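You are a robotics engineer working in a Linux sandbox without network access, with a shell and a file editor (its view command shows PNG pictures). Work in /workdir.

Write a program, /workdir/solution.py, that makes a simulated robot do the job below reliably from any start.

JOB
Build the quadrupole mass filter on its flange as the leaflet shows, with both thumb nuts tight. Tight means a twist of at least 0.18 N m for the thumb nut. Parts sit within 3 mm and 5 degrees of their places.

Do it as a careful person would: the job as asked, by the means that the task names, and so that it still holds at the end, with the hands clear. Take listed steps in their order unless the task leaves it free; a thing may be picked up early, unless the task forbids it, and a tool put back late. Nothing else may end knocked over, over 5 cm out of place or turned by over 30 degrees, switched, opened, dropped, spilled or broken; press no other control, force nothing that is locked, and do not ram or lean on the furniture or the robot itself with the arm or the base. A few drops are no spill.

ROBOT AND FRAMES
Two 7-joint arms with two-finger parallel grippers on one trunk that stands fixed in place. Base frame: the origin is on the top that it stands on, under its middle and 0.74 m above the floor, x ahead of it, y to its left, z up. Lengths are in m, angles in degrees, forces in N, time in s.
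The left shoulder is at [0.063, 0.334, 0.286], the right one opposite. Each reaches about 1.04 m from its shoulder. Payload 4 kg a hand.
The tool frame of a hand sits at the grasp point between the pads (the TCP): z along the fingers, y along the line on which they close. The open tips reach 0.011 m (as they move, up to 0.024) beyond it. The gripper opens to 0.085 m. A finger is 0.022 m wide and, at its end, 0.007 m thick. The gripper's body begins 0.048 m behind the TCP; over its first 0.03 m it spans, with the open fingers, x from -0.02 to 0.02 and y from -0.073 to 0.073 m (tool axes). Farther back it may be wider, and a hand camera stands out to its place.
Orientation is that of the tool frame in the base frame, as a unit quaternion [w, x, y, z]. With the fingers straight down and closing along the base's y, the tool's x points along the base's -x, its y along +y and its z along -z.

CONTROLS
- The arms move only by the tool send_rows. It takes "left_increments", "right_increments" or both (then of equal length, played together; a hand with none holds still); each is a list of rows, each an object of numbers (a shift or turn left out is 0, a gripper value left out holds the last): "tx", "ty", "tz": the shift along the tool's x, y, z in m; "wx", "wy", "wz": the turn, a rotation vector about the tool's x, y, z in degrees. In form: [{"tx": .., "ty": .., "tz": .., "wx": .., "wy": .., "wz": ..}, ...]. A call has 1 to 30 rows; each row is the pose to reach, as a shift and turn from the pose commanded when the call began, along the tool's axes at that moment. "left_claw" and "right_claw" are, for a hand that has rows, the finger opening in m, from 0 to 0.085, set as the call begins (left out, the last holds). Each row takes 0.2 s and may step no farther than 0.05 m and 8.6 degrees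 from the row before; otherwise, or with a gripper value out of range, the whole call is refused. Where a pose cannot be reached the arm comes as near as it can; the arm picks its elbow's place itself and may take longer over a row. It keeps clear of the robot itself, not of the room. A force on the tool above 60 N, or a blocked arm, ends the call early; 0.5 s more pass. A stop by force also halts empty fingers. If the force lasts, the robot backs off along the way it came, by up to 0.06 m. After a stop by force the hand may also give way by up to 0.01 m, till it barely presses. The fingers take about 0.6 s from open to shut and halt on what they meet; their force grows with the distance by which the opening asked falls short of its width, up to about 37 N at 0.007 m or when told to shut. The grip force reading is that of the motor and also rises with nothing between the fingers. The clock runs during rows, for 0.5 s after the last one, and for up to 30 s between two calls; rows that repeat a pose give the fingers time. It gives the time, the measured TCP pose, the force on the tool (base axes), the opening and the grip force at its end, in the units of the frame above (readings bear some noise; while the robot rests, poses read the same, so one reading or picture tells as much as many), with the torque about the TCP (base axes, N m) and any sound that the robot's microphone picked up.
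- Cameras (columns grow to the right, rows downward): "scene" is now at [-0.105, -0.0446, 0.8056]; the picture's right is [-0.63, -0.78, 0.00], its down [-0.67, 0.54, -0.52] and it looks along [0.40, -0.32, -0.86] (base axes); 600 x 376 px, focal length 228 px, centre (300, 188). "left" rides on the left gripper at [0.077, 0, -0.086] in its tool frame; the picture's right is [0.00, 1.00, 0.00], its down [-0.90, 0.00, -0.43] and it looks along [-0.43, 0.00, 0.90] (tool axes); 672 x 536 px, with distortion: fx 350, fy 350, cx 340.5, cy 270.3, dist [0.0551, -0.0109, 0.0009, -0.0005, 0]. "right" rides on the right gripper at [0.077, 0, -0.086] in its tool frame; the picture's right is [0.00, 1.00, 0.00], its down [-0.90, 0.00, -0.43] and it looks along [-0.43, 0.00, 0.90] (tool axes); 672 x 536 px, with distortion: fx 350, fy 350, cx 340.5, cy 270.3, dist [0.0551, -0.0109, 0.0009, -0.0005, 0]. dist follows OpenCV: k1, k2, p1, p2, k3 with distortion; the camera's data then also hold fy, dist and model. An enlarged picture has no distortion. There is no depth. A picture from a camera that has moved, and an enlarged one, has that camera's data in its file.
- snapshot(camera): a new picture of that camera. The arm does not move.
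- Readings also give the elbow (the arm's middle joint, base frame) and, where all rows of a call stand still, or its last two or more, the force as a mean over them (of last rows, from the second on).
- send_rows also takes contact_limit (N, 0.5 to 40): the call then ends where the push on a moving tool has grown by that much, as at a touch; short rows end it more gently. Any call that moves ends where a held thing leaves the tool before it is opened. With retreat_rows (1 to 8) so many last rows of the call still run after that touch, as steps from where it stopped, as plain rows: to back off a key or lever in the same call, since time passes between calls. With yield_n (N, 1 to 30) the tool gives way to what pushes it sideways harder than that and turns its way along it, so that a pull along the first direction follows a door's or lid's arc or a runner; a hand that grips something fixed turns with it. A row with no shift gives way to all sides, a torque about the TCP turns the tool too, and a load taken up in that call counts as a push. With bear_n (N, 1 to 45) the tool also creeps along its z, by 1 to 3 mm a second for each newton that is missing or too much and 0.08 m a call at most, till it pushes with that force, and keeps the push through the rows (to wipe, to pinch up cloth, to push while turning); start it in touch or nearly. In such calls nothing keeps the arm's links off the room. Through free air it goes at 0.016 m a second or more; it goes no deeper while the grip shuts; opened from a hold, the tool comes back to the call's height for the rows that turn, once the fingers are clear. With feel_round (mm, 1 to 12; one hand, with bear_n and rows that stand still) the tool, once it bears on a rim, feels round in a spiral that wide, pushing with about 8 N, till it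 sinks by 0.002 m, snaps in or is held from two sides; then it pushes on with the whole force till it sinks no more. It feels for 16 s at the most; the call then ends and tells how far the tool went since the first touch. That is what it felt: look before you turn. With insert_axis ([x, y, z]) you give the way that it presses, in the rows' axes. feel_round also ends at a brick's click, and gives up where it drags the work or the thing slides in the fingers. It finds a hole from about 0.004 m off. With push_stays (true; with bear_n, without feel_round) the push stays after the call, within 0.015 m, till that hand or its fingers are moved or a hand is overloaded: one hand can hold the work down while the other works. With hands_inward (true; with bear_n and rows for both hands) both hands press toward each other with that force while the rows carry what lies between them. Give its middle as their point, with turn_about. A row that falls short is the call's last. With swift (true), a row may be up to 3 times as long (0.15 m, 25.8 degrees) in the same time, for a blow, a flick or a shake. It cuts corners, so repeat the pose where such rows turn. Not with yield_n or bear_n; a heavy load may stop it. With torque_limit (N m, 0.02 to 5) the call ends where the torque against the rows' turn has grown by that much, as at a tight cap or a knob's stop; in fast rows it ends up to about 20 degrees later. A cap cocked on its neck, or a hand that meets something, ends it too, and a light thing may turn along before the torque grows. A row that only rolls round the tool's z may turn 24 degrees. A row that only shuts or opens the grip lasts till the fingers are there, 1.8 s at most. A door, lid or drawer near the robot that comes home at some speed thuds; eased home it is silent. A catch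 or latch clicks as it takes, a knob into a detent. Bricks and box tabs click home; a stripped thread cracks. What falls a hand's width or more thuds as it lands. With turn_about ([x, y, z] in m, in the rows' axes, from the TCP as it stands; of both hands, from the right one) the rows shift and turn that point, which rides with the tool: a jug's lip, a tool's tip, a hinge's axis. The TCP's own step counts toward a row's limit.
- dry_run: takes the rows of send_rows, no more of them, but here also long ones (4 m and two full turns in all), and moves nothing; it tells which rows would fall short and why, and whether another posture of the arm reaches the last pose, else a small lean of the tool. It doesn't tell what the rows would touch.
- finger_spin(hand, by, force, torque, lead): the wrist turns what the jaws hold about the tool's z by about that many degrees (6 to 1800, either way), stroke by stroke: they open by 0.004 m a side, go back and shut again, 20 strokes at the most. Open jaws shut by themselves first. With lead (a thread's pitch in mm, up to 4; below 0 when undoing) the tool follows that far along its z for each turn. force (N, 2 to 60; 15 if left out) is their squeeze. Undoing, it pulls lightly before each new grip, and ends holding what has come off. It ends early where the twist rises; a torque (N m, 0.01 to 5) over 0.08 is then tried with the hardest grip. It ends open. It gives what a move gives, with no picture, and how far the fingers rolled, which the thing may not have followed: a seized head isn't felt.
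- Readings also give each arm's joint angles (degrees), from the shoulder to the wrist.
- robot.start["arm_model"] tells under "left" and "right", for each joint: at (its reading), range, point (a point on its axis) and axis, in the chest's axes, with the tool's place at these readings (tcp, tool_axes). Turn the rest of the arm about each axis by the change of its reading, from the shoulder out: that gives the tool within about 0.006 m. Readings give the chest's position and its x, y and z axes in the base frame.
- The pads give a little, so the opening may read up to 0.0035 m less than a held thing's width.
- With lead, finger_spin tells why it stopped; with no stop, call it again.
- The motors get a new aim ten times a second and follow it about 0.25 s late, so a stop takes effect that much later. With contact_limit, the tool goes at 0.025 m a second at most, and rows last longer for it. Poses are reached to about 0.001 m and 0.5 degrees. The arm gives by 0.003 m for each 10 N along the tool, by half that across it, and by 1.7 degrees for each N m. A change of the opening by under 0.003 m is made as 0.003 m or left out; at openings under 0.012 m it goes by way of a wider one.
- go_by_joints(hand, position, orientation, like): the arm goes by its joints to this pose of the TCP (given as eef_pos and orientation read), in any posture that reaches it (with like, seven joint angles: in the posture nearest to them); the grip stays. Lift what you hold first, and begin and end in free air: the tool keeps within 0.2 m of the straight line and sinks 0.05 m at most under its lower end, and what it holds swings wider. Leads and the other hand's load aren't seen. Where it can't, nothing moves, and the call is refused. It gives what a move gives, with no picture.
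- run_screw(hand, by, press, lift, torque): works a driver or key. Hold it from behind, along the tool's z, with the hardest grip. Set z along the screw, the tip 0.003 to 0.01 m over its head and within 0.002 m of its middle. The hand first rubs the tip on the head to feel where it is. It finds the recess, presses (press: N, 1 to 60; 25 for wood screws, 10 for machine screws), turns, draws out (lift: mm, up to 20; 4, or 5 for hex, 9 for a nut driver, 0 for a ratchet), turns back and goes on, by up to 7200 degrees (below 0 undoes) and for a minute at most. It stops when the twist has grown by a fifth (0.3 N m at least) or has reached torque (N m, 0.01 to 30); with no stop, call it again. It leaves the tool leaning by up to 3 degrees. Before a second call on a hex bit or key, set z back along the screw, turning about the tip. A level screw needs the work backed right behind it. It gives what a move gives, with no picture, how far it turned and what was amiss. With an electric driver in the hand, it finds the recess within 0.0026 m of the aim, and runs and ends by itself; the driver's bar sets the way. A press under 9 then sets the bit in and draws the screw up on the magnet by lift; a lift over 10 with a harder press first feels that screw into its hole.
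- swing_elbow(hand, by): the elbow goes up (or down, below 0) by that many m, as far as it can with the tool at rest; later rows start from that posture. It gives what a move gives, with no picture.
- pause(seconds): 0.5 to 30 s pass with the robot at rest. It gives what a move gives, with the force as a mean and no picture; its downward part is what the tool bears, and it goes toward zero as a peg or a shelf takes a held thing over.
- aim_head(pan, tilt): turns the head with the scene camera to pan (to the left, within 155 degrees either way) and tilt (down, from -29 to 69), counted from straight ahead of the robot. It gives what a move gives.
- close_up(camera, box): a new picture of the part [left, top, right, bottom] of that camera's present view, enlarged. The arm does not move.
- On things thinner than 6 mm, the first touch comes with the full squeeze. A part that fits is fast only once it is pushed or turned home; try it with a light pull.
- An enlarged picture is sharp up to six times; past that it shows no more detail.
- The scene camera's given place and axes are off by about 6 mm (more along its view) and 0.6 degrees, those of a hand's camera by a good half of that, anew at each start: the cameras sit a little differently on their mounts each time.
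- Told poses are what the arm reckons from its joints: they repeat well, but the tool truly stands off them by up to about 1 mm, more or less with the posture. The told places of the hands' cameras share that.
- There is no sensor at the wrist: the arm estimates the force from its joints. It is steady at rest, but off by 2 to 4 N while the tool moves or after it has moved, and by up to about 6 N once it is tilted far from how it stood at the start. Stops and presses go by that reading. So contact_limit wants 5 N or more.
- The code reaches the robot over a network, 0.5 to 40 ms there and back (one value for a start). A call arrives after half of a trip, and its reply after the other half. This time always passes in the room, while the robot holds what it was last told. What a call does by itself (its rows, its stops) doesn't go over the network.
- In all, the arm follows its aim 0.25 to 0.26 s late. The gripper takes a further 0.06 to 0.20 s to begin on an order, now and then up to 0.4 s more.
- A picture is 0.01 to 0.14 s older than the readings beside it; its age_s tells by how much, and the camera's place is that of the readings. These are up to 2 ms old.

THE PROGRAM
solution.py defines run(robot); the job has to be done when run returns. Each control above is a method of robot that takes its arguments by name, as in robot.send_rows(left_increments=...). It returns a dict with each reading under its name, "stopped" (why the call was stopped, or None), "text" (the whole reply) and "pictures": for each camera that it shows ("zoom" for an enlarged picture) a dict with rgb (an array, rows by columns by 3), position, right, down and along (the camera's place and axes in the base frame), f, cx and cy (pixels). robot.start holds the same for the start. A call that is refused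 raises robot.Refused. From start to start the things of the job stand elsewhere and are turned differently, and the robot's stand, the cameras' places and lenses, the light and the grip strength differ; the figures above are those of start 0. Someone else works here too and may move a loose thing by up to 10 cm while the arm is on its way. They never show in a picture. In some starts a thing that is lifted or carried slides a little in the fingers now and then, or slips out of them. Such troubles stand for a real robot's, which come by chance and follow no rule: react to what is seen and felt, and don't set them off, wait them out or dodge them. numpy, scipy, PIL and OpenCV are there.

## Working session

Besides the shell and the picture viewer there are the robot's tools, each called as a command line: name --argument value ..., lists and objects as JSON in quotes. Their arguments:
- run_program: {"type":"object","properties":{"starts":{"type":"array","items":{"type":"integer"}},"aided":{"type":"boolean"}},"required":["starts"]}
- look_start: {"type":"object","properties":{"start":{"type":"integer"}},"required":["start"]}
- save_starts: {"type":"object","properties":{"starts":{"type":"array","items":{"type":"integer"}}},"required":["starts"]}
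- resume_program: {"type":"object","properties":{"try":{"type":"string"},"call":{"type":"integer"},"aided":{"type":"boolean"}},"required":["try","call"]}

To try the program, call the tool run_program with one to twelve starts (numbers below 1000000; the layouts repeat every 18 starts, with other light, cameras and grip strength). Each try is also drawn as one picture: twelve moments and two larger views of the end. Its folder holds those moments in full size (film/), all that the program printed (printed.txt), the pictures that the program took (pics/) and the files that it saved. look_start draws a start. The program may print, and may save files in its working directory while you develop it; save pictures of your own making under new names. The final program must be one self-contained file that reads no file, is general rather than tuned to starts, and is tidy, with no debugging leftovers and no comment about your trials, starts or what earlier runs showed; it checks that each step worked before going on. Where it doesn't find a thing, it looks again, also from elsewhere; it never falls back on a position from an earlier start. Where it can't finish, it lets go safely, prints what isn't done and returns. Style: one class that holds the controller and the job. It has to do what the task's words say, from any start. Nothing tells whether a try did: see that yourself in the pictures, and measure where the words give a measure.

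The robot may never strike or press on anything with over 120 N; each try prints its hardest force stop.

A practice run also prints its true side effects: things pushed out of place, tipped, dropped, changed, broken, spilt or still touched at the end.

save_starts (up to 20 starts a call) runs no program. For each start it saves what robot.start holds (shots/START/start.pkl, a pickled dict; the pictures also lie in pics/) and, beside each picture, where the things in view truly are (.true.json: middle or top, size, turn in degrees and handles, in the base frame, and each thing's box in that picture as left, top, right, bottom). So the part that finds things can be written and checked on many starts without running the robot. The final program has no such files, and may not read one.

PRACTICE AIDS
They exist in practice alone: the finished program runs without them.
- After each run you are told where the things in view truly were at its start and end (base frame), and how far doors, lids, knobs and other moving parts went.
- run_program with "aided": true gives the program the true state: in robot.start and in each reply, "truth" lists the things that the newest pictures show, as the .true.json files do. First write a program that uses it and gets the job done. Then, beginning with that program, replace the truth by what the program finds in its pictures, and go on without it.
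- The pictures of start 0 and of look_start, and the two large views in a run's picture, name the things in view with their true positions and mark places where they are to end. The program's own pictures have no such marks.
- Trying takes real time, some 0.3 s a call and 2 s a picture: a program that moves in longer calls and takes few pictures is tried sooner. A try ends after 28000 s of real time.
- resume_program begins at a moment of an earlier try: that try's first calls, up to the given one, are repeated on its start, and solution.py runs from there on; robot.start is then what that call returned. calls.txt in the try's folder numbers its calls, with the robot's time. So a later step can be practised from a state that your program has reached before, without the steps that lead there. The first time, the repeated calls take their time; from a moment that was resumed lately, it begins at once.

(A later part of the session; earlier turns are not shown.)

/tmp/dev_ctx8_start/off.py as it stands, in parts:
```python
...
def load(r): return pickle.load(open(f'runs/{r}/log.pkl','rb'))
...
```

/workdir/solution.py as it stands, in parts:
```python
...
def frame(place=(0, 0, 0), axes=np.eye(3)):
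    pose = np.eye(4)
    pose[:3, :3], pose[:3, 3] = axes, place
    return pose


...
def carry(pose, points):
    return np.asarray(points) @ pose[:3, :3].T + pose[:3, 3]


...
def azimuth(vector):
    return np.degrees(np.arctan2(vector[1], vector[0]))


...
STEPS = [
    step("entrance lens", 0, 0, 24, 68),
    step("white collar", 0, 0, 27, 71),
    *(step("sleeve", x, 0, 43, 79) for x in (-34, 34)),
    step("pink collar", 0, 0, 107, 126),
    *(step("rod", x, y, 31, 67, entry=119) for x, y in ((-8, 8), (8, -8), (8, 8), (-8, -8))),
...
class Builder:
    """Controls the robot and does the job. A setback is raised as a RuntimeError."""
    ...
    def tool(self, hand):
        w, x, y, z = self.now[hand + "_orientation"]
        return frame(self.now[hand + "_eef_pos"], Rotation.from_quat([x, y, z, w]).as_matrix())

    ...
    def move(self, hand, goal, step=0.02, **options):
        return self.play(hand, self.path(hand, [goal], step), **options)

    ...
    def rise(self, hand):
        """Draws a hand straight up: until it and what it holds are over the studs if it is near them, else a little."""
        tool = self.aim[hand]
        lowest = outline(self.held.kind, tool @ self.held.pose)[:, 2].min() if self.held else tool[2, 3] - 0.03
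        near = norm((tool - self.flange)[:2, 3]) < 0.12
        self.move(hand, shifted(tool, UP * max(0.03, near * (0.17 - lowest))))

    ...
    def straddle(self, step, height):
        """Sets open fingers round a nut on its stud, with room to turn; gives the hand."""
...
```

resume_program --try "051_start220" --call 550 --aided true

```text
start 220: the program crashed; ended at 850 s after 7 calls; force stops 0; side effects: none; picture: runs/052_start220/film.png
truly, at the start (base frame, m): entrance lens middle [0.047, -0.225, 0.018], turned 2.0 degrees; white pole collar middle [0.167, -0.222, 0.024], turned 2.0 degrees; pink pole collar middle [0.165, -0.146, 0.022], turned 2.0 degrees; exit lens middle [0.045, -0.149, 0.02], turned 2.0 degrees; pole rod middle [0.597, -0.125, 0.058], turned -8.0 degrees; pole rod middle [0.64, -0.131, 0.058], turned -8.0 degrees; pole rod middle [0.684, -0.137, 0.058], turned -8.0 degrees; pole rod middle [0.727, -0.143, 0.058], turned -8.0 degrees; long sleeve middle [0.589, -0.18, 0.04], turned -8.0 degrees; short spacer middle [0.648, -0.162, 0.016], turned 80.0 degrees; long sleeve middle [0.72, -0.199, 0.04], turned -8.0 degrees; short spacer middle [0.647, -0.217, 0.016], turned 101.0 degrees; thumb nut middle [0.591, -0.22, 0.016], turned 32.0 degrees; thumb nut middle [0.688, -0.247, 0.016], turned -8.0 degrees; quadrupole leaflet middle [0.678, 0.034, 0.133], turned 1.0 degrees; blue lab t-shirt middle [0.267, 0.042, 0.044], its own corners (two of the hem, then the upper outer ends) [[0.276, -0.052, 0.004], [0.248, 0.052, 0.002], [0.396, -0.039, 0.012], [0.208, -0.027, 0.001]], the middle of its top edge [0.3, 0.152, 0.004], 12% lying open
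truly, at the end (base frame, m): entrance lens middle [0.379, -0.19, 0.026], turned 0.0 degrees; white pole collar middle [0.38, -0.19, 0.035], turned 0.0 degrees; pink pole collar middle [0.38, -0.19, 0.113], turned 0.0 degrees; exit lens middle [0.379, -0.19, 0.139], turned 180.0 degrees; pole rod middle [0.388, -0.182, 0.081], turned -32.0 degrees; pole rod middle [0.372, -0.182, 0.081], turned 7.0 degrees; pole rod middle [0.372, -0.198, 0.081], turned -22.0 degrees; long sleeve middle [0.346, -0.19, 0.075], turned -28.0 degrees; short spacer middle [0.648, -0.162, 0.016], turned 80.0 degrees; long sleeve middle [0.414, -0.19, 0.075], turned -8.0 degrees; thumb nut middle [0.346, -0.19, 0.145], turned 94.0 degrees; thumb nut middle [0.688, -0.247, 0.016], turned -8.0 degrees; quadrupole flange middle [0.38, -0.19, 0.077], turned 0.0 degrees; pole board middle [0.654, -0.19, 0.019], turned -8.0 degrees; blue lab t-shirt middle [0.267, 0.042, 0.044], its own corners (two of the hem, then the upper outer ends) [[0.276, -0.052, 0.004], [0.248, 0.052, 0.002], [0.396, -0.039, 0.012], [0.208, -0.027, 0.001]], the middle of its top edge [0.3, 0.152, 0.004], 12% lying open; quadrupole leaflet middle [0.678, 0.034, 0.133], turned 1.0 degrees
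{'name': 'thumb nut', 'centre': [0.346, -0.19, 0.145], 'size': [0.025, 0.024, 0.015], 'yaw': 94.0, 'tilt': 0, 'foot_top_z': [0.138, 0.153]}
Traceback (most recent call last):
  File "solution.py", line 1670, in run
    hand = b.straddle(step, step.seat[2])
  File "solution.py", line 1580, in straddle
    if self.travel(hand, shifted(tools[hand], 25 * MM * UP), [tools[hand]], model.width + 10 * MM):
       ~~~~~~~~~~~^^^^^^^^^^^^^^^^^^^^^^^^^^^^^^^^^^^^^^^^^^^^^^^^^^^^^^^^^^^^^^^^^^^^^^^^^^^^^^^^
  File "solution.py", line 677, in travel
    raise RuntimeError(f"the {hand} arm was held up on its way")
RuntimeError: the right arm was held up on its way
```

resume_program --try "051_start221" --call 540 --aided true

```text
start 221: the program ran to its end; ended at 1135 s after 105 calls; force stops 0; side effects: none; picture: runs/053_start221/film.png
truly, at the start (base frame, m): entrance lens middle [0.034, -0.205, 0.018], turned -8.0 degrees; white pole collar middle [0.161, -0.252, 0.022], turned 60.0 degrees; pink pole collar middle [0.175, -0.143, 0.022], turned -7.0 degrees; exit lens middle [0.044, -0.13, 0.02], turned -8.0 degrees; pole rod middle [0.577, -0.141, 0.058], turned 7.0 degrees; pole rod middle [0.621, -0.136, 0.058], turned 7.0 degrees; pole rod middle [0.665, -0.13, 0.058], turned 7.0 degrees; pole rod middle [0.708, -0.125, 0.058], turned 7.0 degrees; long sleeve middle [0.584, -0.197, 0.04], turned 7.0 degrees; long sleeve middle [0.715, -0.181, 0.04], turned 7.0 degrees; short spacer middle [0.6, -0.167, 0.016], turned -142.0 degrees; thumb nut middle [0.606, -0.25, 0.016], turned -178.0 degrees; thumb nut middle [0.672, -0.227, 0.016], turned 108.0 degrees; blue lab t-shirt middle [0.267, 0.042, 0.044], its own corners (two of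 the hem, then the upper outer ends) [[0.276, -0.052, 0.004], [0.248, 0.052, 0.002], [0.396, -0.038, 0.012], [0.208, -0.027, 0.001]], the middle of its top edge [0.3, 0.153, 0.004], 12% lying open; quadrupole flange middle [0.38, -0.19, 0.077], turned 0.0 degrees; quadrupole leaflet middle [0.703, 0.08, 0.133], turned -7.0 degrees
truly, at the end (base frame, m): entrance lens middle [0.38, -0.19, 0.025], turned 0.0 degrees; white pole collar middle [0.38, -0.19, 0.035], turned 180.0 degrees; pink pole collar middle [0.38, -0.19, 0.113], turned 0.0 degrees; exit lens middle [0.379, -0.191, 0.137], turned 0.0 degrees; pole rod middle [0.388, -0.182, 0.081], turned -15.0 degrees; pole rod middle [0.372, -0.182, 0.081], turned 19.0 degrees; pole rod middle [0.388, -0.198, 0.081], turned 12.0 degrees; pole rod middle [0.372, -0.198, 0.081], turned -15.0 degrees; long sleeve middle [0.346, -0.19, 0.075], turned -6.0 degrees; short spacer middle [0.346, -0.19, 0.126], turned -22.0 degrees; long sleeve middle [0.414, -0.19, 0.075], turned -8.0 degrees; short spacer middle [0.414, -0.19, 0.126], turned 144.0 degrees; thumb nut middle [0.414, -0.19, 0.144], turned 149.0 degrees; thumb nut middle [0.346, -0.19, 0.144], turned 92.0 degrees; quadrupole flange middle [0.38, -0.19, 0.077], turned 0.0 degrees; pole board middle [0.65, -0.189, 0.019], turned 7.0 degrees
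ize': [0.025, 0.024, 0.015], 'yaw': 151.0, 'tilt': 0, 'foot_top_z': [0.137, 0.152]}
0 tq 0.11 w 25.3 nut 96.0 z 0.144 [('exit', 0.0, 0.137), ('quad', 0.0, 0.077)]
4 tq -0.02 w 25.0 nut 96.0 z 0.144 [('exit', 0.0, 0.137), ('quad', 0.0, 0.077)]
8 tq 0.01 w 24.3 nut 96.0 z 0.144 [('exit', 0.0, 0.137), ('quad', 0.0, 0.077)]
12 tq 0.15 w 24.0 nut 95.0 z 0.144 [('exit', 0.0, 0.137), ('quad', 0.0, 0.077)]
16 tq 0.05 w 24.3 nut 94.0 z 0.144 [('exit', 0.0, 0.137), ('quad', 0.0, 0.077)]
20 tq -0.11 w 25.0 nut 94.0 z 0.144 [('exit', 0.0, 0.137), ('quad', 0.0, 0.077)]
24 tq 0.01 w 25.3 nut 93.0 z 0.144 [('exit', 0.0, 0.137), ('quad', 0.0, 0.077)]
28 tq 0.06 w 25.3 nut 93.0 z 0.144 [('exit', 0.0, 0.137), ('quad', 0.0, 0.077)]
32 tq 0.18 w 25.3 nut 93.0 z 0.144 [('exit', 0.0, 0.137), ('quad', 0.0, 0.077)]
36 tq 0.08 w 25.3 nut 93.0 z 0.144 [('exit', 0.0, 0.137), ('quad', 0.0, 0.077)]
40 tq 0.01 w 25.3 nut 93.0 z 0.144 [('exit', 0.0, 0.137), ('quad', 0.0, 0.077)]
44 tq -0.08 w 25.0 nut 93.0 z 0.144 [('exit', 0.0, 0.137), ('quad', 0.0, 0.077)]
48 tq 0.01 w 24.3 nut 93.0 z 0.144 [('exit', 0.0, 0.137), ('quad', 0.0, 0.077)]
52 tq 0.01 w 24.3 nut 92.0 z 0.144 [('exit', 0.0, 0.137), ('quad', 0.0, 0.077)]
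56 tq 0.09 w 25.0 nut 92.0 z 0.144 [('exit', 0.0, 0.137), ('quad', 0.0, 0.077)]
0 tq -0.02 w 24.3 nut 151.0 z 0.144 [('exit', 0.0, 0.137), ('quad', 0.0, 0.077)]
4 tq 0.08 w 25.0 nut 151.0 z 0.144 [('exit', 0.0, 0.137), ('quad', 0.0, 0.077)]
8 tq 0.12 w 25.3 nut 151.0 z 0.144 [('exit', 0.0, 0.137), ('quad', 0.0, 0.077)]
12 tq -0.01 w 25.3 nut 150.0 z 0.144 [('exit', 0.0, 0.137), ('quad', 0.0, 0.077)]
16 tq 0.01 w 25.3 nut 150.0 z 0.144 [('exit', 0.0, 0.137), ('quad', 0.0, 0.077)]
20 tq -0.03 w 25.3 nut 150.0 z 0.144 [('exit', 0.0, 0.137), ('quad', 0.0, 0.077)]
24 tq -0.03 w 25.3 nut 150.0 z 0.144 [('exit', 0.0, 0.137), ('quad', 0.0, 0.077)]
28 tq 0.02 w 25.0 nut 150.0 z 0.144 [('exit', 0.0, 0.137), ('quad', 0.0, 0.077)]
32 tq 0.08 w 24.3 nut 150.0 z 0.144 [('exit', 0.0, 0.137), ('quad', 0.0, 0.077)]
36 tq 0.08 w 24.3 nut 150.0 z 0.144 [('exit', 0.0, 0.137), ('quad', 0.0, 0.077)]
40 tq 0.24 w 25.0 nut 149.0 z 0.144 [('exit', 0.0, 0.137), ('quad', 0.0, 0.077)]
44 tq 0.29 w 25.3 nut 149.0 z 0.144 [('exit', 0.0, 0.137), ('quad', 0.0, 0.077)]
48 tq 0.13 w 25.3 nut 149.0 z 0.144 [('exit', 0.0, 0.137), ('quad', 0.0, 0.077)]
52 tq 0.03 w 25.3 nut 149.0 z 0.144 [('exit', 0.0, 0.137), ('quad', 0.0, 0.077)]
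56 tq 0.05 w 25.3 nut 149.0 z 0.144 [('exit', 0.0, 0.137), ('quad', 0.0, 0.077)]
```

```bash
cd /workdir && cp /tmp/final_v2.py solution.py
```

```text
(no output)
```

```bash
cd /workdir && cat > dev/twist2.py <<'EOF'


# ---- TWIST GAUGE 2 (resume from the end of a try, aided) ----
def run(robot):
    start = dict(robot.start); start['pictures'] = {c: robot.snapshot(camera=c)['pictures'][c] for c in ('scene', 'left', 'right')}
    class R:
        Refused = robot.Refused
        def __getattr__(s, n): return getattr(robot, n)
    r = R(); r.start = start
    if 'arm_model' not in start: Builder.unwind = lambda s, h: None
    b = Builder(r); b.parked = {'left', 'right'}; b.seated = list(STEPS)
    truth = lambda cam: robot.snapshot(camera=cam)['truth']
    nuts = [t for t in truth('scene') + truth('left') if t['name'] == 'thumb nut']
    x = np.mean(sorted({round(t['centre'][0], 3) for t in nuts})); b.flange = frame((0.38 if x < .43 else .48, -0.19, 0))
    for k, step in enumerate(STEPS[-2:]):
        hand = b.straddle(step, step.seat[2])
        def nut():
            t = truth(hand); me = carry(b.flange, step.seat)
            n = min([o for o in t if o['name'] == 'thumb nut'], key=lambda o: norm(np.array(o['centre'])[:2] - me[:2]))
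            return n['yaw'], [o['yaw'] for o in t if o['name'] == 'exit lens']
        def roll(by, limit, per=4.0):
            n = int(abs(by) / per)
            rows = [{'wz': by * (i + 1) / n} for i in range(n)]
            before = b.tool(hand)
            b.now = robot.send_rows(**{hand + '_increments': rows}, torque_limit=limit)
            b.aim[hand] = b.tool(hand)
            d = azimuth(b.tool(hand)[:3, 0]) - azimuth(before[:3, 0])
            return round((d + 180) % 360 - 180, 1), b.now['stopped']
        print('nut', k, nut())
        if k == 0:
            for lim in (0.18, 0.25, 0.35):
                print('free', lim, roll(20, lim), roll(-20, lim))
            b.move(hand, b.aim[hand], opening=0)
            for lim in (0.18, 0.25, 0.35, 0.45, 0.6, 0.8):
                robot.pause(seconds=1.5)
                print('grip', lim, roll(16, lim), nut())
            b.move(hand, b.aim[hand], opening=0.035)
        else:
            for T in (0.18, 0.25, 0.35, 0.5, 0.8):
                b.now = robot.finger_spin(hand=hand, by=60, force=15, torque=T, lead=1.0); b.aim[hand] = b.tool(hand)
                print('spin', T, nut(), b.now['stopped'], '|', [l for l in b.now['text'].splitlines() if not l.startswith(('left', 'right', 'chest', 'head', 'time'))])
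        b.rise(hand)
EOF
cat /tmp/final_v2.py dev/twist2.py > solution.py
```

```text
(no output)
```

resume_program --try "051_start221" --call 540 --aided true

```text
start 221: the program ran to its end; ended at 1152 s after 51 calls; force stops 0; side effects: none; picture: runs/054_start221/film.png
truly, at the start (base frame, m): entrance lens middle [0.034, -0.205, 0.018], turned -8.0 degrees; white pole collar middle [0.161, -0.252, 0.022], turned 60.0 degrees; pink pole collar middle [0.175, -0.143, 0.022], turned -7.0 degrees; exit lens middle [0.044, -0.13, 0.02], turned -8.0 degrees; pole rod middle [0.577, -0.141, 0.058], turned 7.0 degrees; pole rod middle [0.621, -0.136, 0.058], turned 7.0 degrees; pole rod middle [0.665, -0.13, 0.058], turned 7.0 degrees; pole rod middle [0.708, -0.125, 0.058], turned 7.0 degrees; long sleeve middle [0.584, -0.197, 0.04], turned 7.0 degrees; long sleeve middle [0.715, -0.181, 0.04], turned 7.0 degrees; short spacer middle [0.6, -0.167, 0.016], turned -142.0 degrees; thumb nut middle [0.606, -0.25, 0.016], turned -178.0 degrees; thumb nut middle [0.672, -0.227, 0.016], turned 108.0 degrees; blue lab t-shirt middle [0.267, 0.042, 0.044], its own corners (two of the hem, then the upper outer ends) [[0.276, -0.052, 0.004], [0.248, 0.052, 0.002], [0.396, -0.038, 0.012], [0.208, -0.027, 0.001]], the middle of its top edge [0.3, 0.153, 0.004], 12% lying open; quadrupole flange middle [0.38, -0.19, 0.077], turned 0.0 degrees; quadrupole leaflet middle [0.703, 0.08, 0.133], turned -7.0 degrees
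truly, at the end (base frame, m): entrance lens middle [0.38, -0.19, 0.025], turned 0.0 degrees; white pole collar middle [0.38, -0.19, 0.035], turned -180.0 degrees; pink pole collar middle [0.38, -0.19, 0.113], turned 0.0 degrees; exit lens middle [0.379, -0.191, 0.137], turned 0.0 degrees; pole rod middle [0.388, -0.182, 0.081], turned -15.0 degrees; pole rod middle [0.372, -0.182, 0.081], turned 19.0 degrees; pole rod middle [0.388, -0.198, 0.081], turned 12.0 degrees; pole rod middle [0.372, -0.198, 0.081], turned -15.0 degrees; long sleeve middle [0.346, -0.19, 0.075], turned -6.0 degrees; short spacer middle [0.346, -0.19, 0.126], turned -22.0 degrees; long sleeve middle [0.414, -0.19, 0.075], turned -8.0 degrees; short spacer middle [0.414, -0.19, 0.126], turned 144.0 degrees; thumb nut middle [0.414, -0.19, 0.144], turned 148.0 degrees; thumb nut middle [0.346, -0.19, 0.144], turned 92.0 degrees; quadrupole flange middle [0.38, -0.19, 0.077], turned 0.0 degrees; pole board middle [0.65, -0.189, 0.019], turned 7.0 degrees
nut 0 (96.0, [0.0])
free 0.18 (np.float64(-19.8), None) (np.float64(20.2), None)
free 0.25 (np.float64(-20.1), None) (np.float64(20.0), None)
free 0.35 (np.float64(-20.1), None) (np.float64(20.0), None)
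grip 0.18 (np.float64(-10.2), 'stopped in row 4 (left hand): the torque grew by the amount asked; the commanded pose is now the measured one') (96.0, [0.0])
grip 0.25 (np.float64(-1.6), 'stopped in row 2 (left hand): the torque grew by the amount asked; the commanded pose is now the measured one') (95.0, [0.0])
grip 0.35 (np.float64(-2.5), 'stopped in row 3 (left hand): the torque grew by the amount asked; the commanded pose is now the measured one') (94.0, [0.0])
grip 0.45 (np.float64(-15.6), None) (93.0, [0.0])
grip 0.6 (np.float64(-16.1), None) (93.0, [0.0])
grip 0.8 (np.float64(-16.1), None) (92.0, [0.0])
nut 1 (151.0, [0.0])
spin 0.18 (151.0, [0.0]) the twist at the wrist rose to the torque asked for | ['fingers rolled: 0.0', 'strokes: 2', 'stopped: the twist at the wrist rose to the torque asked for']
spin 0.25 (150.0, [0.0]) None | ['fingers rolled: 60.0', 'strokes: 1']
spin 0.35 (149.0, [0.0]) None | ['fingers rolled: 60.0', 'strokes: 2']
spin 0.5 (149.0, [0.0]) None | ['fingers rolled: 60.0', 'strokes: 1']
spin 0.8 (148.0, [0.0]) None | ['fingers rolled: 60.0', 'strokes: 1']
```

```bash
cd /workdir && cp /tmp/final_v2.py solution.py && cat runs/054_start221/printed.txt | cut -c1-600
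```

```text
nut 0 (96.0, [0.0])
free 0.18 (np.float64(-19.8), None) (np.float64(20.2), None)
free 0.25 (np.float64(-20.1), None) (np.float64(20.0), None)
free 0.35 (np.float64(-20.1), None) (np.float64(20.0), None)
grip 0.18 (np.float64(-10.2), 'stopped in row 4 (left hand): the torque grew by the amount asked; the commanded pose is now the measured one') (96.0, [0.0])
grip 0.25 (np.float64(-1.6), 'stopped in row 2 (left hand): the torque grew by the amount asked; the commanded pose is now the measured one') (95.0, [0.0])
grip 0.35 (np.float64(-2.5), 'stopped in row 3 (left hand): the torque grew by the amount asked; the commanded pose is now the measured one') (94.0, [0.0])
grip 0.45 (np.float64(-15.6), None) (93.0, [0.0])
grip 0.6 (np.float64(-16.1), None) (93.0, [0.0])
grip 0.8 (np.float64(-16.1), None) (92.0, [0.0])
nut 1 (151.0, [0.0])
spin 0.18 (151.0, [0.0]) the twist at the wrist rose to the torque asked for | ['fingers rolled: 0.0', 'strokes: 2', 'stopped: the twist at the wrist rose to the torque asked for']
spin 0.25 (150.0, [0.0]) None | ['fingers rolled: 60.0', 'strokes: 1']
spin 0.35 (149.0, [0.0]) None | ['fingers rolled: 60.0', 'strokes: 2']
spin 0.5 (149.0, [0.0]) None | ['fingers rolled: 60.0', 'strokes: 1']
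spin 0.8 (148.0, [0.0]) None | ['fingers rolled: 60.0', 'strokes: 1']
```

```bash
cd /workdir && python3 - <<'EOF'
s=open('dev/twist2.py').read()
head=s[:s.index("        print('nut', k, nut())")]
body='''        print('nut', k, nut())
        def regrip(back=0):
            b.move(hand, b.aim[hand], opening=0.035)
            if back: roll(back, 5, per=20)
            b.move(hand, b.aim[hand], opening=0); robot.pause(seconds=0.5)
        b.move(hand, b.aim[hand], opening=0)
        for i in range(4):
            print('undo', roll(-20, 5)[0], nut(), 'tq %.2f' % b.now[hand + '_wrist_torque'][2])
        if k == 0:
            for i in range(34):
                r_ = roll(4, 5)[0]
                print('fwd', r_, nut(), 'tq %.2f w %.1f' % (b.now[hand + '_wrist_torque'][2], b.now[hand + '_gripper_width'] * 1e3))
            regrip(-60)
            for i in range(3):
                print('fast', roll(48, 5, per=24)[0], nut()); regrip(-48)
        else:
            for lim in (0.1, 0.1, 0.14, 0.14, 0.18, 0.18, 0.22, 0.22, 0.26, 0.26, 0.3, 0.3, 0.35, 0.35):
                regrip()
                a, why = roll(60, lim, per=2)
                print('lim', lim, a, bool(why), nut())
                if not why: regrip(-60)
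        b.move(hand, b.aim[hand], opening=0.035)
        b.rise(hand)
'''
open('dev/twist3.py','w').write(head+body)
EOF
cat /tmp/final_v2.py dev/twist3.py > solution.py
```

```text
(no output)
```

resume_program --try "051_start221" --call 540 --aided true

```text
start 221: the program ran to its end; ended at 1212 s after 199 calls; force stops 0; side effects: none; picture: runs/055_start221/film.png
truly, at the start (base frame, m): entrance lens middle [0.034, -0.205, 0.018], turned -8.0 degrees; white pole collar middle [0.161, -0.252, 0.022], turned 60.0 degrees; pink pole collar middle [0.175, -0.143, 0.022], turned -7.0 degrees; exit lens middle [0.044, -0.13, 0.02], turned -8.0 degrees; pole rod middle [0.577, -0.141, 0.058], turned 7.0 degrees; pole rod middle [0.621, -0.136, 0.058], turned 7.0 degrees; pole rod middle [0.665, -0.13, 0.058], turned 7.0 degrees; pole rod middle [0.708, -0.125, 0.058], turned 7.0 degrees; long sleeve middle [0.584, -0.197, 0.04], turned 7.0 degrees; long sleeve middle [0.715, -0.181, 0.04], turned 7.0 degrees; short spacer middle [0.6, -0.167, 0.016], turned -142.0 degrees; thumb nut middle [0.606, -0.25, 0.016], turned -178.0 degrees; thumb nut middle [0.672, -0.227, 0.016], turned 108.0 degrees; blue lab t-shirt middle [0.267, 0.042, 0.044], its own corners (two of the hem, then the upper outer ends) [[0.276, -0.052, 0.004], [0.248, 0.052, 0.002], [0.396, -0.038, 0.012], [0.208, -0.027, 0.001]], the middle of its top edge [0.3, 0.153, 0.004], 12% lying open; quadrupole flange middle [0.38, -0.19, 0.077], turned 0.0 degrees; quadrupole leaflet middle [0.703, 0.08, 0.133], turned -7.0 degrees
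truly, at the end (base frame, m): entrance lens middle [0.38, -0.19, 0.025], turned 0.0 degrees; white pole collar middle [0.38, -0.19, 0.035], turned -180.0 degrees; pink pole collar middle [0.38, -0.19, 0.113], turned 0.0 degrees; exit lens middle [0.379, -0.191, 0.137], turned 0.0 degrees; pole rod middle [0.388, -0.182, 0.081], turned -15.0 degrees; pole rod middle [0.372, -0.182, 0.081], turned 19.0 degrees; pole rod middle [0.388, -0.198, 0.081], turned 12.0 degrees; pole rod middle [0.372, -0.198, 0.081], turned -15.0 degrees; long sleeve middle [0.346, -0.19, 0.075], turned -6.0 degrees; short spacer middle [0.346, -0.19, 0.126], turned -22.0 degrees; long sleeve middle [0.414, -0.19, 0.075], turned -8.0 degrees; short spacer middle [0.414, -0.19, 0.126], turned 144.0 degrees; thumb nut middle [0.414, -0.19, 0.144], turned 149.0 degrees; thumb nut middle [0.346, -0.19, 0.144], turned 90.0 degrees; quadrupole flange middle [0.38, -0.19, 0.077], turned 0.0 degrees; pole board middle [0.65, -0.189, 0.019], turned 7.0 degrees
nut 0 (96.0, [0.0])
undo 19.8 (96.0, [0.0]) tq -0.13
undo 19.9 (109.0, [0.0]) tq -0.25
undo 20.2 (129.0, [0.0]) tq -0.04
undo 20.0 (149.0, [0.0]) tq -0.05
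fwd -4.0 (145.0, [0.0]) tq -0.10 w 24.3
fwd -4.2 (141.0, [0.0]) tq -0.04 w 24.3
fwd -3.9 (137.0, [0.0]) tq -0.05 w 24.3
fwd -3.8 (133.0, [0.0]) tq -0.01 w 24.3
fwd -4.1 (129.0, [0.0]) tq 0.19 w 24.3
fwd -3.9 (126.0, [0.0]) tq 0.26 w 24.3
fwd -4.0 (122.0, [0.0]) tq 0.19 w 24.3
fwd -3.9 (118.0, [0.0]) tq 0.25 w 24.0
fwd -4.2 (114.0, [0.0]) tq 0.14 w 24.0
fwd -3.9 (111.0, [0.0]) tq 0.22 w 24.0
fwd -3.8 (107.0, [0.0]) tq 0.04 w 24.0
fwd -4.0 (104.0, [0.0]) tq 0.27 w 24.3
fwd -4.0 (101.0, [0.0]) tq 0.28 w 24.3
fwd -3.8 (97.0, [0.0]) tq 0.13 w 24.3
fwd -4.1 (94.0, [0.0]) tq 0.18 w 24.3
fwd -4.1 (93.0, [0.0]) tq 0.25 w 25.0
fwd -4.1 (93.0, [0.0]) tq 0.22 w 25.3
fwd -3.9 (93.0, [0.0]) tq 0.12 w 25.3
fwd -4.0 (93.0, [0.0]) tq 0.04 w 25.3
fwd -4.1 (92.0, [0.0]) tq 0.04 w 25.3
fwd -4.0 (92.0, [0.0]) tq 0.00 w 25.3
fwd -4.0 (92.0, [0.0]) tq 0.00 w 25.0
fwd -4.0 (92.0, [0.0]) tq -0.12 w 24.3
fwd -3.6 (92.0, [0.0]) tq 0.34 w 24.3
fwd -4.1 (92.0, [0.0]) tq 0.24 w 25.0
fwd -4.1 (92.0, [0.0]) tq 0.17 w 25.0
fwd -3.9 (91.0, [0.0]) tq 0.27 w 25.3
fwd -4.0 (91.0, [0.0]) tq 0.16 w 25.3
fwd -4.3 (91.0, [0.0]) tq 0.10 w 25.3
fwd -4.1 (91.0, [0.0]) tq 0.26 w 25.3
fwd -3.8 (91.0, [0.0]) tq 0.16 w 25.0
fwd -4.0 (91.0, [0.0]) tq 0.02 w 24.3
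fwd -3.8 (91.0, [0.0]) tq 0.26 w 24.0
fwd -4.1 (91.0, [0.0]) tq 0.23 w 24.3
fast -48.5 (91.0, [0.0])
fast -48.3 (90.0, [0.0])
fast -47.9 (90.0, [0.0])
nut 1 (151.0, [0.0])
undo 19.5 (166.0, [0.0]) tq -0.09
undo 20.1 (-174.0, [0.0]) tq -0.11
undo 19.8 (-154.0, [0.0]) tq 0.02
undo 20.2 (-134.0, [0.0]) tq -0.12
lim 0.1 -3.3 True (-137.0, [0.0])
lim 0.1 -49.2 True (175.0, [0.0])
lim 0.14 -0.6 True (174.0, [0.0])
lim 0.14 -1.2 True (174.0, [0.0])
lim 0.18 -17.2 True (159.0, [0.0])
lim 0.18 -0.5 True (158.0, [0.0])
lim 0.22 -0.8 True (158.0, [0.0])
lim 0.22 -0.6 True (157.0, [0.0])
lim 0.26 -3.6 True (156.0, [0.0])
lim 0.26 -1.3 True (154.0, [0.0])
lim 0.3 -0.8 True (153.0, [0.0])
lim 0.3 -1.4 True (152.0, [0.0])
lim 0.35 -1.0 True (152.0, [0.0])
lim 0.35 -59.5 False (149.0, [0.0])
```

```bash
cd /workdir && cp /tmp/final_v2.py solution.py && cat runs/055_start221/printed.txt | cut -c1-200 | head -24
```

```text
nut 0 (96.0, [0.0])
undo 19.8 (96.0, [0.0]) tq -0.13
undo 19.9 (109.0, [0.0]) tq -0.25
undo 20.2 (129.0, [0.0]) tq -0.04
undo 20.0 (149.0, [0.0]) tq -0.05
fwd -4.0 (145.0, [0.0]) tq -0.10 w 24.3
fwd -4.2 (141.0, [0.0]) tq -0.04 w 24.3
fwd -3.9 (137.0, [0.0]) tq -0.05 w 24.3
fwd -3.8 (133.0, [0.0]) tq -0.01 w 24.3
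fwd -4.1 (129.0, [0.0]) tq 0.19 w 24.3
fwd -3.9 (126.0, [0.0]) tq 0.26 w 24.3
fwd -4.0 (122.0, [0.0]) tq 0.19 w 24.3
fwd -3.9 (118.0, [0.0]) tq 0.25 w 24.0
fwd -4.2 (114.0, [0.0]) tq 0.14 w 24.0
fwd -3.9 (111.0, [0.0]) tq 0.22 w 24.0
fwd -3.8 (107.0, [0.0]) tq 0.04 w 24.0
fwd -4.0 (104.0, [0.0]) tq 0.27 w 24.3
fwd -4.0 (101.0, [0.0]) tq 0.28 w 24.3
fwd -3.8 (97.0, [0.0]) tq 0.13 w 24.3
fwd -4.1 (94.0, [0.0]) tq 0.18 w 24.3
fwd -4.1 (93.0, [0.0]) tq 0.25 w 25.0
fwd -4.1 (93.0, [0.0]) tq 0.22 w 25.3
fwd -3.9 (93.0, [0.0]) tq 0.12 w 25.3
fwd -4.0 (93.0, [0.0]) tq 0.04 w 25.3
```

```bash
cd /workdir && cat dev/build.sh && ls dev && grep -n -i -E "wring|twist|spin" runs/050_start*/dev.txt | cut -c1-330 | head -60
```

```text
#!/bin/sh
cd /workdir
cat dev/p0_head.py dev/p0_init.py dev/p1_*.py dev/p2_*.py dev/p3_*.py dev/p4_*.py dev/p5_*.py > solution.py
[ "$1" = final ] || cat dev/tail.py >> solution.py
[ -n "$2" ] && cat "$2" >> solution.py
python3 -m py_compile solution.py && wc -l solution.py; rm -rf __pycache__
build.sh
cal1.py
chaos.py
dim.py
dump.sh
ed.py
geo1.py
he_left.npy
he_right.npy
juggle.py
layouts.py
lib.py
lib2.py
mont.py
mounts.pkl
o1.py
o2.py
o3.py
off.py
p0_head.py
p0_init.py
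p1_vision.py
p2_motion.py
p3_look.py
p4_hand.py
p5_job.py
rect.py
see.py
story.py
t.py
tab.py
tail.py
twist.py
twist2.py
twist3.py
v.py
wiggle.py
x0.py
x1.py
runs/050_start0/dev.txt:13: 101.8 #71 enter spin 180 release 67.0 (0.2s)
runs/050_start0/dev.txt:25: 140.3 #100 enter spin 180 release 56.0 (0.5s)
runs/050_start0/dev.txt:38: 192.1 #133 enter spin -150 release 44.0 (0.6s)
runs/050_start0/dev.txt:50: 233.0 #163 enter spin -165 release 44.0 (0.5s)
runs/050_start0/dev.txt:62: 278.0 #195 enter spin 180 release 108.0 (0.4s)
runs/050_start0/dev.txt:74: 319.3 #226 enter spin -150 release 34.0 (0.5s)
runs/050_start0/dev.txt:85: 351.5 #253 enter spin -150 release 48.0 (0.5s)
runs/050_start0/dev.txt:96: 384.3 #279 enter spin 180 release 48.0 (0.4s)
runs/050_start0/dev.txt:107: 416.5 #305 enter spin 180 release 48.0 (0.4s)
runs/050_start0/dev.txt:118: 447.9 #331 enter spin -165 release 120.0 (0.4s)
runs/050_start0/dev.txt:131: 483.9 #362 enter spin -165 release 120.0 (0.5s)
runs/050_start0/dev.txt:143: 521.9 #393 enter spin 180 release 135.0 (0.5s)
runs/050_start0/dev.txt:156: 576.7 #422 enter spin -150 release 140.3 (0.5s)
runs/050_start0/dev.txt:160: 590.5 #433 spin None 720.0 [0.3457, -0.1892, 0.1674] [-0.34, -0.03, 0.0]
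runs/050_start0/dev.txt:161: 642.0 #434 spin None 720.0 [0.3457, -0.1893, 0.1651] [-0.17, -0.12, 0.09]
runs/050_start0/dev.txt:173: 732.1 #461 enter spin -150 release 140.3 (0.5s)
runs/050_start0/dev.txt:178: 745.9 #472 spin None 720.0 [0.4137, -0.1901, 0.1703] [-0.22, 0.01, 0.16]
runs/050_start0/dev.txt:179: 795.7 #473 spin None 720.0 [0.414, -0.1897, 0.1681] [0.02, -0.16, 0.08]
runs/050_start0/dev.txt:180: 857.3 #474 spin None 720.0 [0.4142, -0.1899, 0.1677] [-0.32, -0.21, 0.06]
runs/050_start0/dev.txt:181: 918.4 #475 spin the twist at the wrist rose to the torque asked for 28.0 [0.4142, -0.1898, 0.1677] [0.02, -0.23, -0.07]
runs/050_start0/dev.txt:188: 967.8 #512 wring False 0.13/24.0 0.13/24.0 0.02/24.0 0.15/24.0 0.11/24.0 0.16/24.0 0.09/24.0 0.07/24.0 0.09/24.0 0.11/24.0 0.04/24.0 -0.02/24.0 0.07/24.0 -0.05/24.0 -0.02/24.0 -0.03/24.0 0.09/24.0 0.00/24.0 0.03/24.0 0.13/24.0 0.18/24.0 0.06/24.0 0.13/24.0 (0.1s)
runs/050_start0/dev.txt:191: 976.4 #520 spin the twist at the wrist rose to the torque asked for 628.0 [0.3459, -0.189, 0.1649] [-0.19, 0.07, 0.14]
runs/050_start0/dev.txt:195:1053.3 #546 wring True 0.03/24.8 0.10/24.8 0.43/24.8 0.44/24.8 0.51/24.8 0.38/25.2 0.34/25.2 0.24/25.2 0.26/24.8 0.17/24.4 0.39/24.4 0.57/24.4 0.37/24.8 0.41/25.2 (0.1s)
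runs/050_start0/dev.txt:199:1075.7 #566 wring True 0.22/24.4 0.25/24.4 0.33/24.4 0.39/24.0 0.23/24.0 0.29/24.0 0.30/24.4 0.27/24.4 0.47/24.4 0.49/24.4 0.49/24.8 (0.1s)
runs/050_start1077/dev.txt:31: 123.5 #96 enter spin 180 release 53.0 (0.4s)
runs/050_start1077/dev.txt:43: 160.9 #125 enter spin 180 release 56.0 (0.5s)
runs/050_start1077/dev.txt:57: 210.9 #161 enter spin -150 release 44.0 (0.8s)
runs/050_start1077/dev.txt:69: 250.7 #191 enter spin -150 release 44.0 (0.5s)
runs/050_start1077/dev.txt:81: 294.5 #223 enter spin 180 release 108.0 (0.4s)
runs/050_start1077/dev.txt:94: 336.3 #257 enter spin -150 release 39.0 (0.8s)
runs/050_start1077/dev.txt:105: 369.0 #283 enter spin -150 release 48.0 (0.4s)
runs/050_start1077/dev.txt:116: 397.9 #309 enter spin 180 release 48.0 (0.3s)
runs/050_start1077/dev.txt:127: 429.9 #335 enter spin 180 release 48.0 (0.5s)
runs/050_start1077/dev.txt:138: 460.2 #361 enter spin -165 release 120.0 (0.4s)
runs/050_start1077/dev.txt:150: 493.4 #390 enter spin -165 release 120.0 (0.5s)
runs/050_start1077/dev.txt:162: 531.6 #424 enter spin 180 release 135.0 (0.6s)
runs/050_start1077/dev.txt:177: 589.8 #458 enter spin -150 release 140.3 (0.8s)
runs/050_start1077/dev.txt:182: 603.8 #469 spin None 720.0 [0.3454, -0.1893, 0.1683] [-0.2, -0.09, 0.01]
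runs/050_start1077/dev.txt:183: 655.6 #470 spin None 720.0 [0.3456, -0.1894, 0.1653] [0.01, -0.1, -0.11]
runs/050_start1077/dev.txt:184: 715.7 #471 spin the twist at the wrist rose to the torque asked for 697.0 [0.3454, -0.1889, 0.1622] [0.18, -0.17, -0.09]
runs/050_start1077/dev.txt:195: 809.8 #495 enter spin -150 release 140.3 (0.5s)
runs/050_start1077/dev.txt:199: 823.1 #506 spin None 720.0 [0.4133, -0.1891, 0.1694] [0.05, -0.2, -0.01]
runs/050_start1077/dev.txt:200: 872.5 #507 spin None 720.0 [0.4137, -0.1895, 0.1679] [0.06, 0.03, 0.07]
runs/050_start1077/dev.txt:201: 933.5 #508 spin None 720.0 [0.4136, -0.1901, 0.1655] [-0.11, -0.11, 0.04]
runs/050_start1077/dev.txt:202: 994.8 #509 spin the twist at the wrist rose to the torque asked for 17.0 [0.4134, -0.19, 0.1655] [-0.11, -0.38, -0.08]
runs/050_start1077/dev.txt:209:1038.8 #542 wring True 0.09/25.3 0.08/25.3 0.20/25.3 0.23/25.3 0.33/25.3 0.29/25.3 0.14/25.3 0.05/24.8 0.19/24.5 0.21/24.0 0.34/24.0 0.25/24.5 0.13/24.5 0.24/24.5 0.25/24.5 0.50/24.5 0.42/24.5 0.47/24.8 (0.1s)
runs/050_start1077/dev.txt:213:1065.7 #568 wring True 0.01/25.3 -0.02/25.3 0.18/25.3 0.17/25.3 0.33/25.3 0.34/25.3 0.54/25.3 0.23/25.3 0.21/25.3 0.29/25.3 0.03/25.3 0.02/24.5 0.32/24.0 0.57/24.5 0.34/24.5 0.21/24.5 0.11/24.8 (0.1s)
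runs/050_start1099/dev.txt:12:  93.7 #67 enter spin 180 release 67.0 (0.3s)
runs/050_start1099/dev.txt:25: 135.8 #98 enter spin 180 release 56.0 (0.5s)
runs/050_start1099/dev.txt:38: 183.5 #134 enter spin -165 release 44.0 (0.5s)
runs/050_start1099/dev.txt:50: 221.8 #164 enter spin -165 release 44.0 (0.6s)
runs/050_start1099/dev.txt:62: 259.8 #194 enter spin 180 release 108.0 (0.5s)
runs/050_start1099/dev.txt:79: 309.2 #235 enter spin -165 release 34.0 (0.5s)
runs/050_start1099/dev.txt:90: 344.5 #262 enter spin 150 release 36.0 (0.5s)
runs/050_start1099/dev.txt:101: 378.6 #292 enter spin -165 release 48.0 (0.4s)
runs/050_start1099/dev.txt:114: 412.3 #320 enter spin 180 release 48.0 (0.5s)
runs/050_start1099/dev.txt:125: 446.0 #346 enter spin -165 release 122.0 (0.5s)
runs/050_start1099/dev.txt:139: 479.1 #377 enter spin -165 release 120.0 (0.5s)
runs/050_start1099/dev.txt:151: 515.9 #408 enter spin 180 release 135.0 (0.5s)
runs/050_start1099/dev.txt:167: 584.1 #451 enter spin -165 release 140.3 (0.5s)
```

```bash
cd /workdir && cat dev/hooks.py 2>/dev/null | head -150; sed -n '/    def move(/,/    def travel(/p' solution.py | head -120
```

```text
    def move(self, hand, goal, step=0.02, **options):
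        return self.play(hand, self.path(hand, [goal], step), **options)

    def in_reach(self, hand, stops):
        poses = self.path(hand, stops, 0.05)
        poses = poses[::-(len(poses) // 28 + 1)][::-1]
        return "every row is in reach" in self.robot.dry_run(**self.rows(hand, poses))

    def route(self, hand, goal, then=()):
        """The stops of a way to the goal that keeps clear of all known things, or None."""
        start, opening = self.aim[hand], self.now[hand + "_gripper_width"]
        own, others = hand_solids(opening, opening), self.obstacles()
        if self.held:
            own = np.vstack([own, placed(SOLIDS[self.held.kind], self.held.pose)])
        at_ends = gaps([start, goal], own, others)

        def clear(stops):
            poses = self.path(hand, stops, 0.01)
            from_ends = np.array([[norm((pose - end)[:2, 3]) for end in (start, goal)] for pose in poses])
            wanted = np.minimum((at_ends + 0.25 * np.maximum(from_ends - 0.02, 0)[..., None]).min(1), 0.02)
            return np.all(gaps(poses, own, others) > wanted - 2 * MM)

        def via(pose, aside, level):
            away = unit((pose[:3, 3] - SHOULDER[OTHER[hand]]) * (1, 1, 0) + (0.1, 0, 0))
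            return shifted(pose, aside * away + UP * max(0, level - pose[2, 3]))

        top = max(start[2, 3], goal[2, 3])
        for leave, arrive in ((0, 0), (0.1, 0), (0, 0.1)):
            for level in (0, top, top + 0.04, top + 0.09, top + 0.15):
                stops = [via(start, leave, 0), via(start, leave, level),
                         via(goal, arrive, level), via(goal, arrive, 0), goal]
                if clear(stops):
                    if self.in_reach(hand, stops + list(then)):
                        return stops
                    break
        return None

    def travel(self, hand, goal, then=(), opening=None):
```

```bash
cd /workdir && sed -n '/    def unwind(/,/^$/p;/    def strain(/,/^$/p;/    def play(/,/^$/p;/    def path(/,/^$/p' solution.py; grep -n "wring" -A14 dev/tail.py | head -60; python3 - <<'EOF'
import pickle,glob
f=sorted(glob.glob('/workdir/shots/*/start.pkl'))[0]
s=pickle.load(open(f,'rb'))
for h in ('left','right'):
    m=s['arm_model'][h]
    j=m['joints'] if isinstance(m,dict) and 'joints' in m else m
    print(h,[x['range'] for x in j] if isinstance(j,list) else j.keys())
EOF
grep -h "wring" runs/04*/dev.txt runs/050*/dev.txt | awk '{n=0; for(i=1;i<=NF;i++) if($i ~ /\//) n++; printf "%s%d ", ($0 ~ /True/ ? "" : "F"), n}'
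```

```text
    def play(self, hand, poses, opening=None, **options):
        """Runs through the poses and tells whether the hand got to the last."""
        if opening is not None:
            options[hand + "_claw"] = float(opening)
        for first in range(0, len(poses), 20):
            chunk = poses[first:first + 20]
            self.now = self.robot.send_rows(**self.rows(hand, chunk), **options)
            asked, reached = chunk[-1], self.tool(hand)
            error = inv(asked) @ reached
            off, askew = norm(error[:3, 3]), rotation_vector(error[:3, :3])
            missed = bool(self.now["stopped"]) or off > 4 * MM or norm(askew) > 0.05
            drift = frame(0.4 * error[:3, 3], rotation(0.4 * askew))
            self.aim[hand] = reached if missed or off > 1.5 * MM else asked @ drift
            self.check_hold(hand)
            if missed:
                return False
        return True

    def strain(self, hand, pose):
        """A cost that grows toward the arm's limits and is infinite beyond them."""
        wrist = carry(pose, -HAND_LENGTH * UP)
        span, out = norm(wrist - SHOULDER[hand]), unit(wrist - SHOULDER[hand])
        roll = abs(self.roll(hand, pose))
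        if not 0.255 < span < 0.728 or roll > 140:
            return np.inf
        along = (span ** 2 + FOREARM ** 2 - UPPER_ARM ** 2) / (2 * span)
        forearm = along * out - np.sqrt(FOREARM ** 2 - along ** 2) * unit(UP - out * out[2])
        bend = angle(forearm, pose[:3, 2])
        from_other = min(norm((carry(pose, -back * UP) - SHOULDER[OTHER[hand]])[:2]) for back in (0.05, 0.15, 0.3))
        if bend > 114 or from_other < 0.1:
            return np.inf
        excess = np.array([(span - 0.67) * 25, (0.3 - span) * 15, (bend - 100) / 15, (0.14 - from_other) * 50])
        return np.maximum(excess, 0).sum() + 0.4 * (roll / 140) ** 2

    def path(self, hand, stops, step):
        legs = zip([self.aim[hand]] + stops, stops)
        return [pose for start, goal in legs if not np.allclose(start, goal)
                for pose in self.line(hand, start, goal, step) + [goal]] or stops[-1:]

    def unwind(self, hand):
        """Rolls the free hand back from the end of its last joint's range."""
        model = self.robot.start["arm_model"][hand]
        way = np.sign(np.dot(model["axis"][6], np.array(model["tool_axes"])[:, 2]))
        joint = way * self.now[hand + "_joint angles"][6]
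        back = np.arange(8, abs(joint) - 82, 8) * -np.sign(joint)
        self.play(hand, [self.aim[hand] @ frame(axes=turn("z", degrees)) for degrees in back])

58:_hook('wring', _wr)
59-class _Spy:
60-    def __init__(s, r): s.r = r; s.start = r.start; s.Refused = r.Refused
61-    def __getattr__(s, n):
62-        def g(**k):
63-            r = getattr(s.r, n)(**k); _N[0] += 1
64-            if 'truth' in r and n == 'close_up': s.b.truth = r['truth']
65-            if n == 'finger_spin': _say(s.b, 'spin', r['stopped'], r.get('fingers rolled'), r[k['hand'] + '_eef_pos'], r[k['hand'] + '_wrist_torque'])
66-            if r.get('sound') or 'thud' in r.get('text', '') or 'crack' in r.get('text', ''): _say(s.b, 'SOUND', [l for l in r['text'].split('\n') if 'thud' in l or 'sound' in l or 'crack' in l])
67-            if len(s.b.seated) == 14 and n in ('send_rows', 'pause'): _TQ.extend('%.2f/%.1f' % (r[h + '_wrist_torque'][2], r[h + '_gripper_width'] * 1e3) for h in SHOULDER if r[h + '_gripper_width'] < .027)
68-            return r
69-        return g
70-def run(robot):
71-    spy = _Spy(robot); b = spy.b = Builder(spy)
72-    try: b.build()
left dict_keys(['at', 'range', 'point', 'axis', 'slides', 'tcp', 'tool_axes'])
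right dict_keys(['at', 'range', 'point', 'axis', 'slides', 'tcp', 'tool_axes'])
12 10 7 11 11 6 12 10 11 9 10 12 19 12 10 9 15 15 9 7 11 7 11 13 15 8 F23 14 11 18 17 11 6 6 11 11 6 11 9 
```

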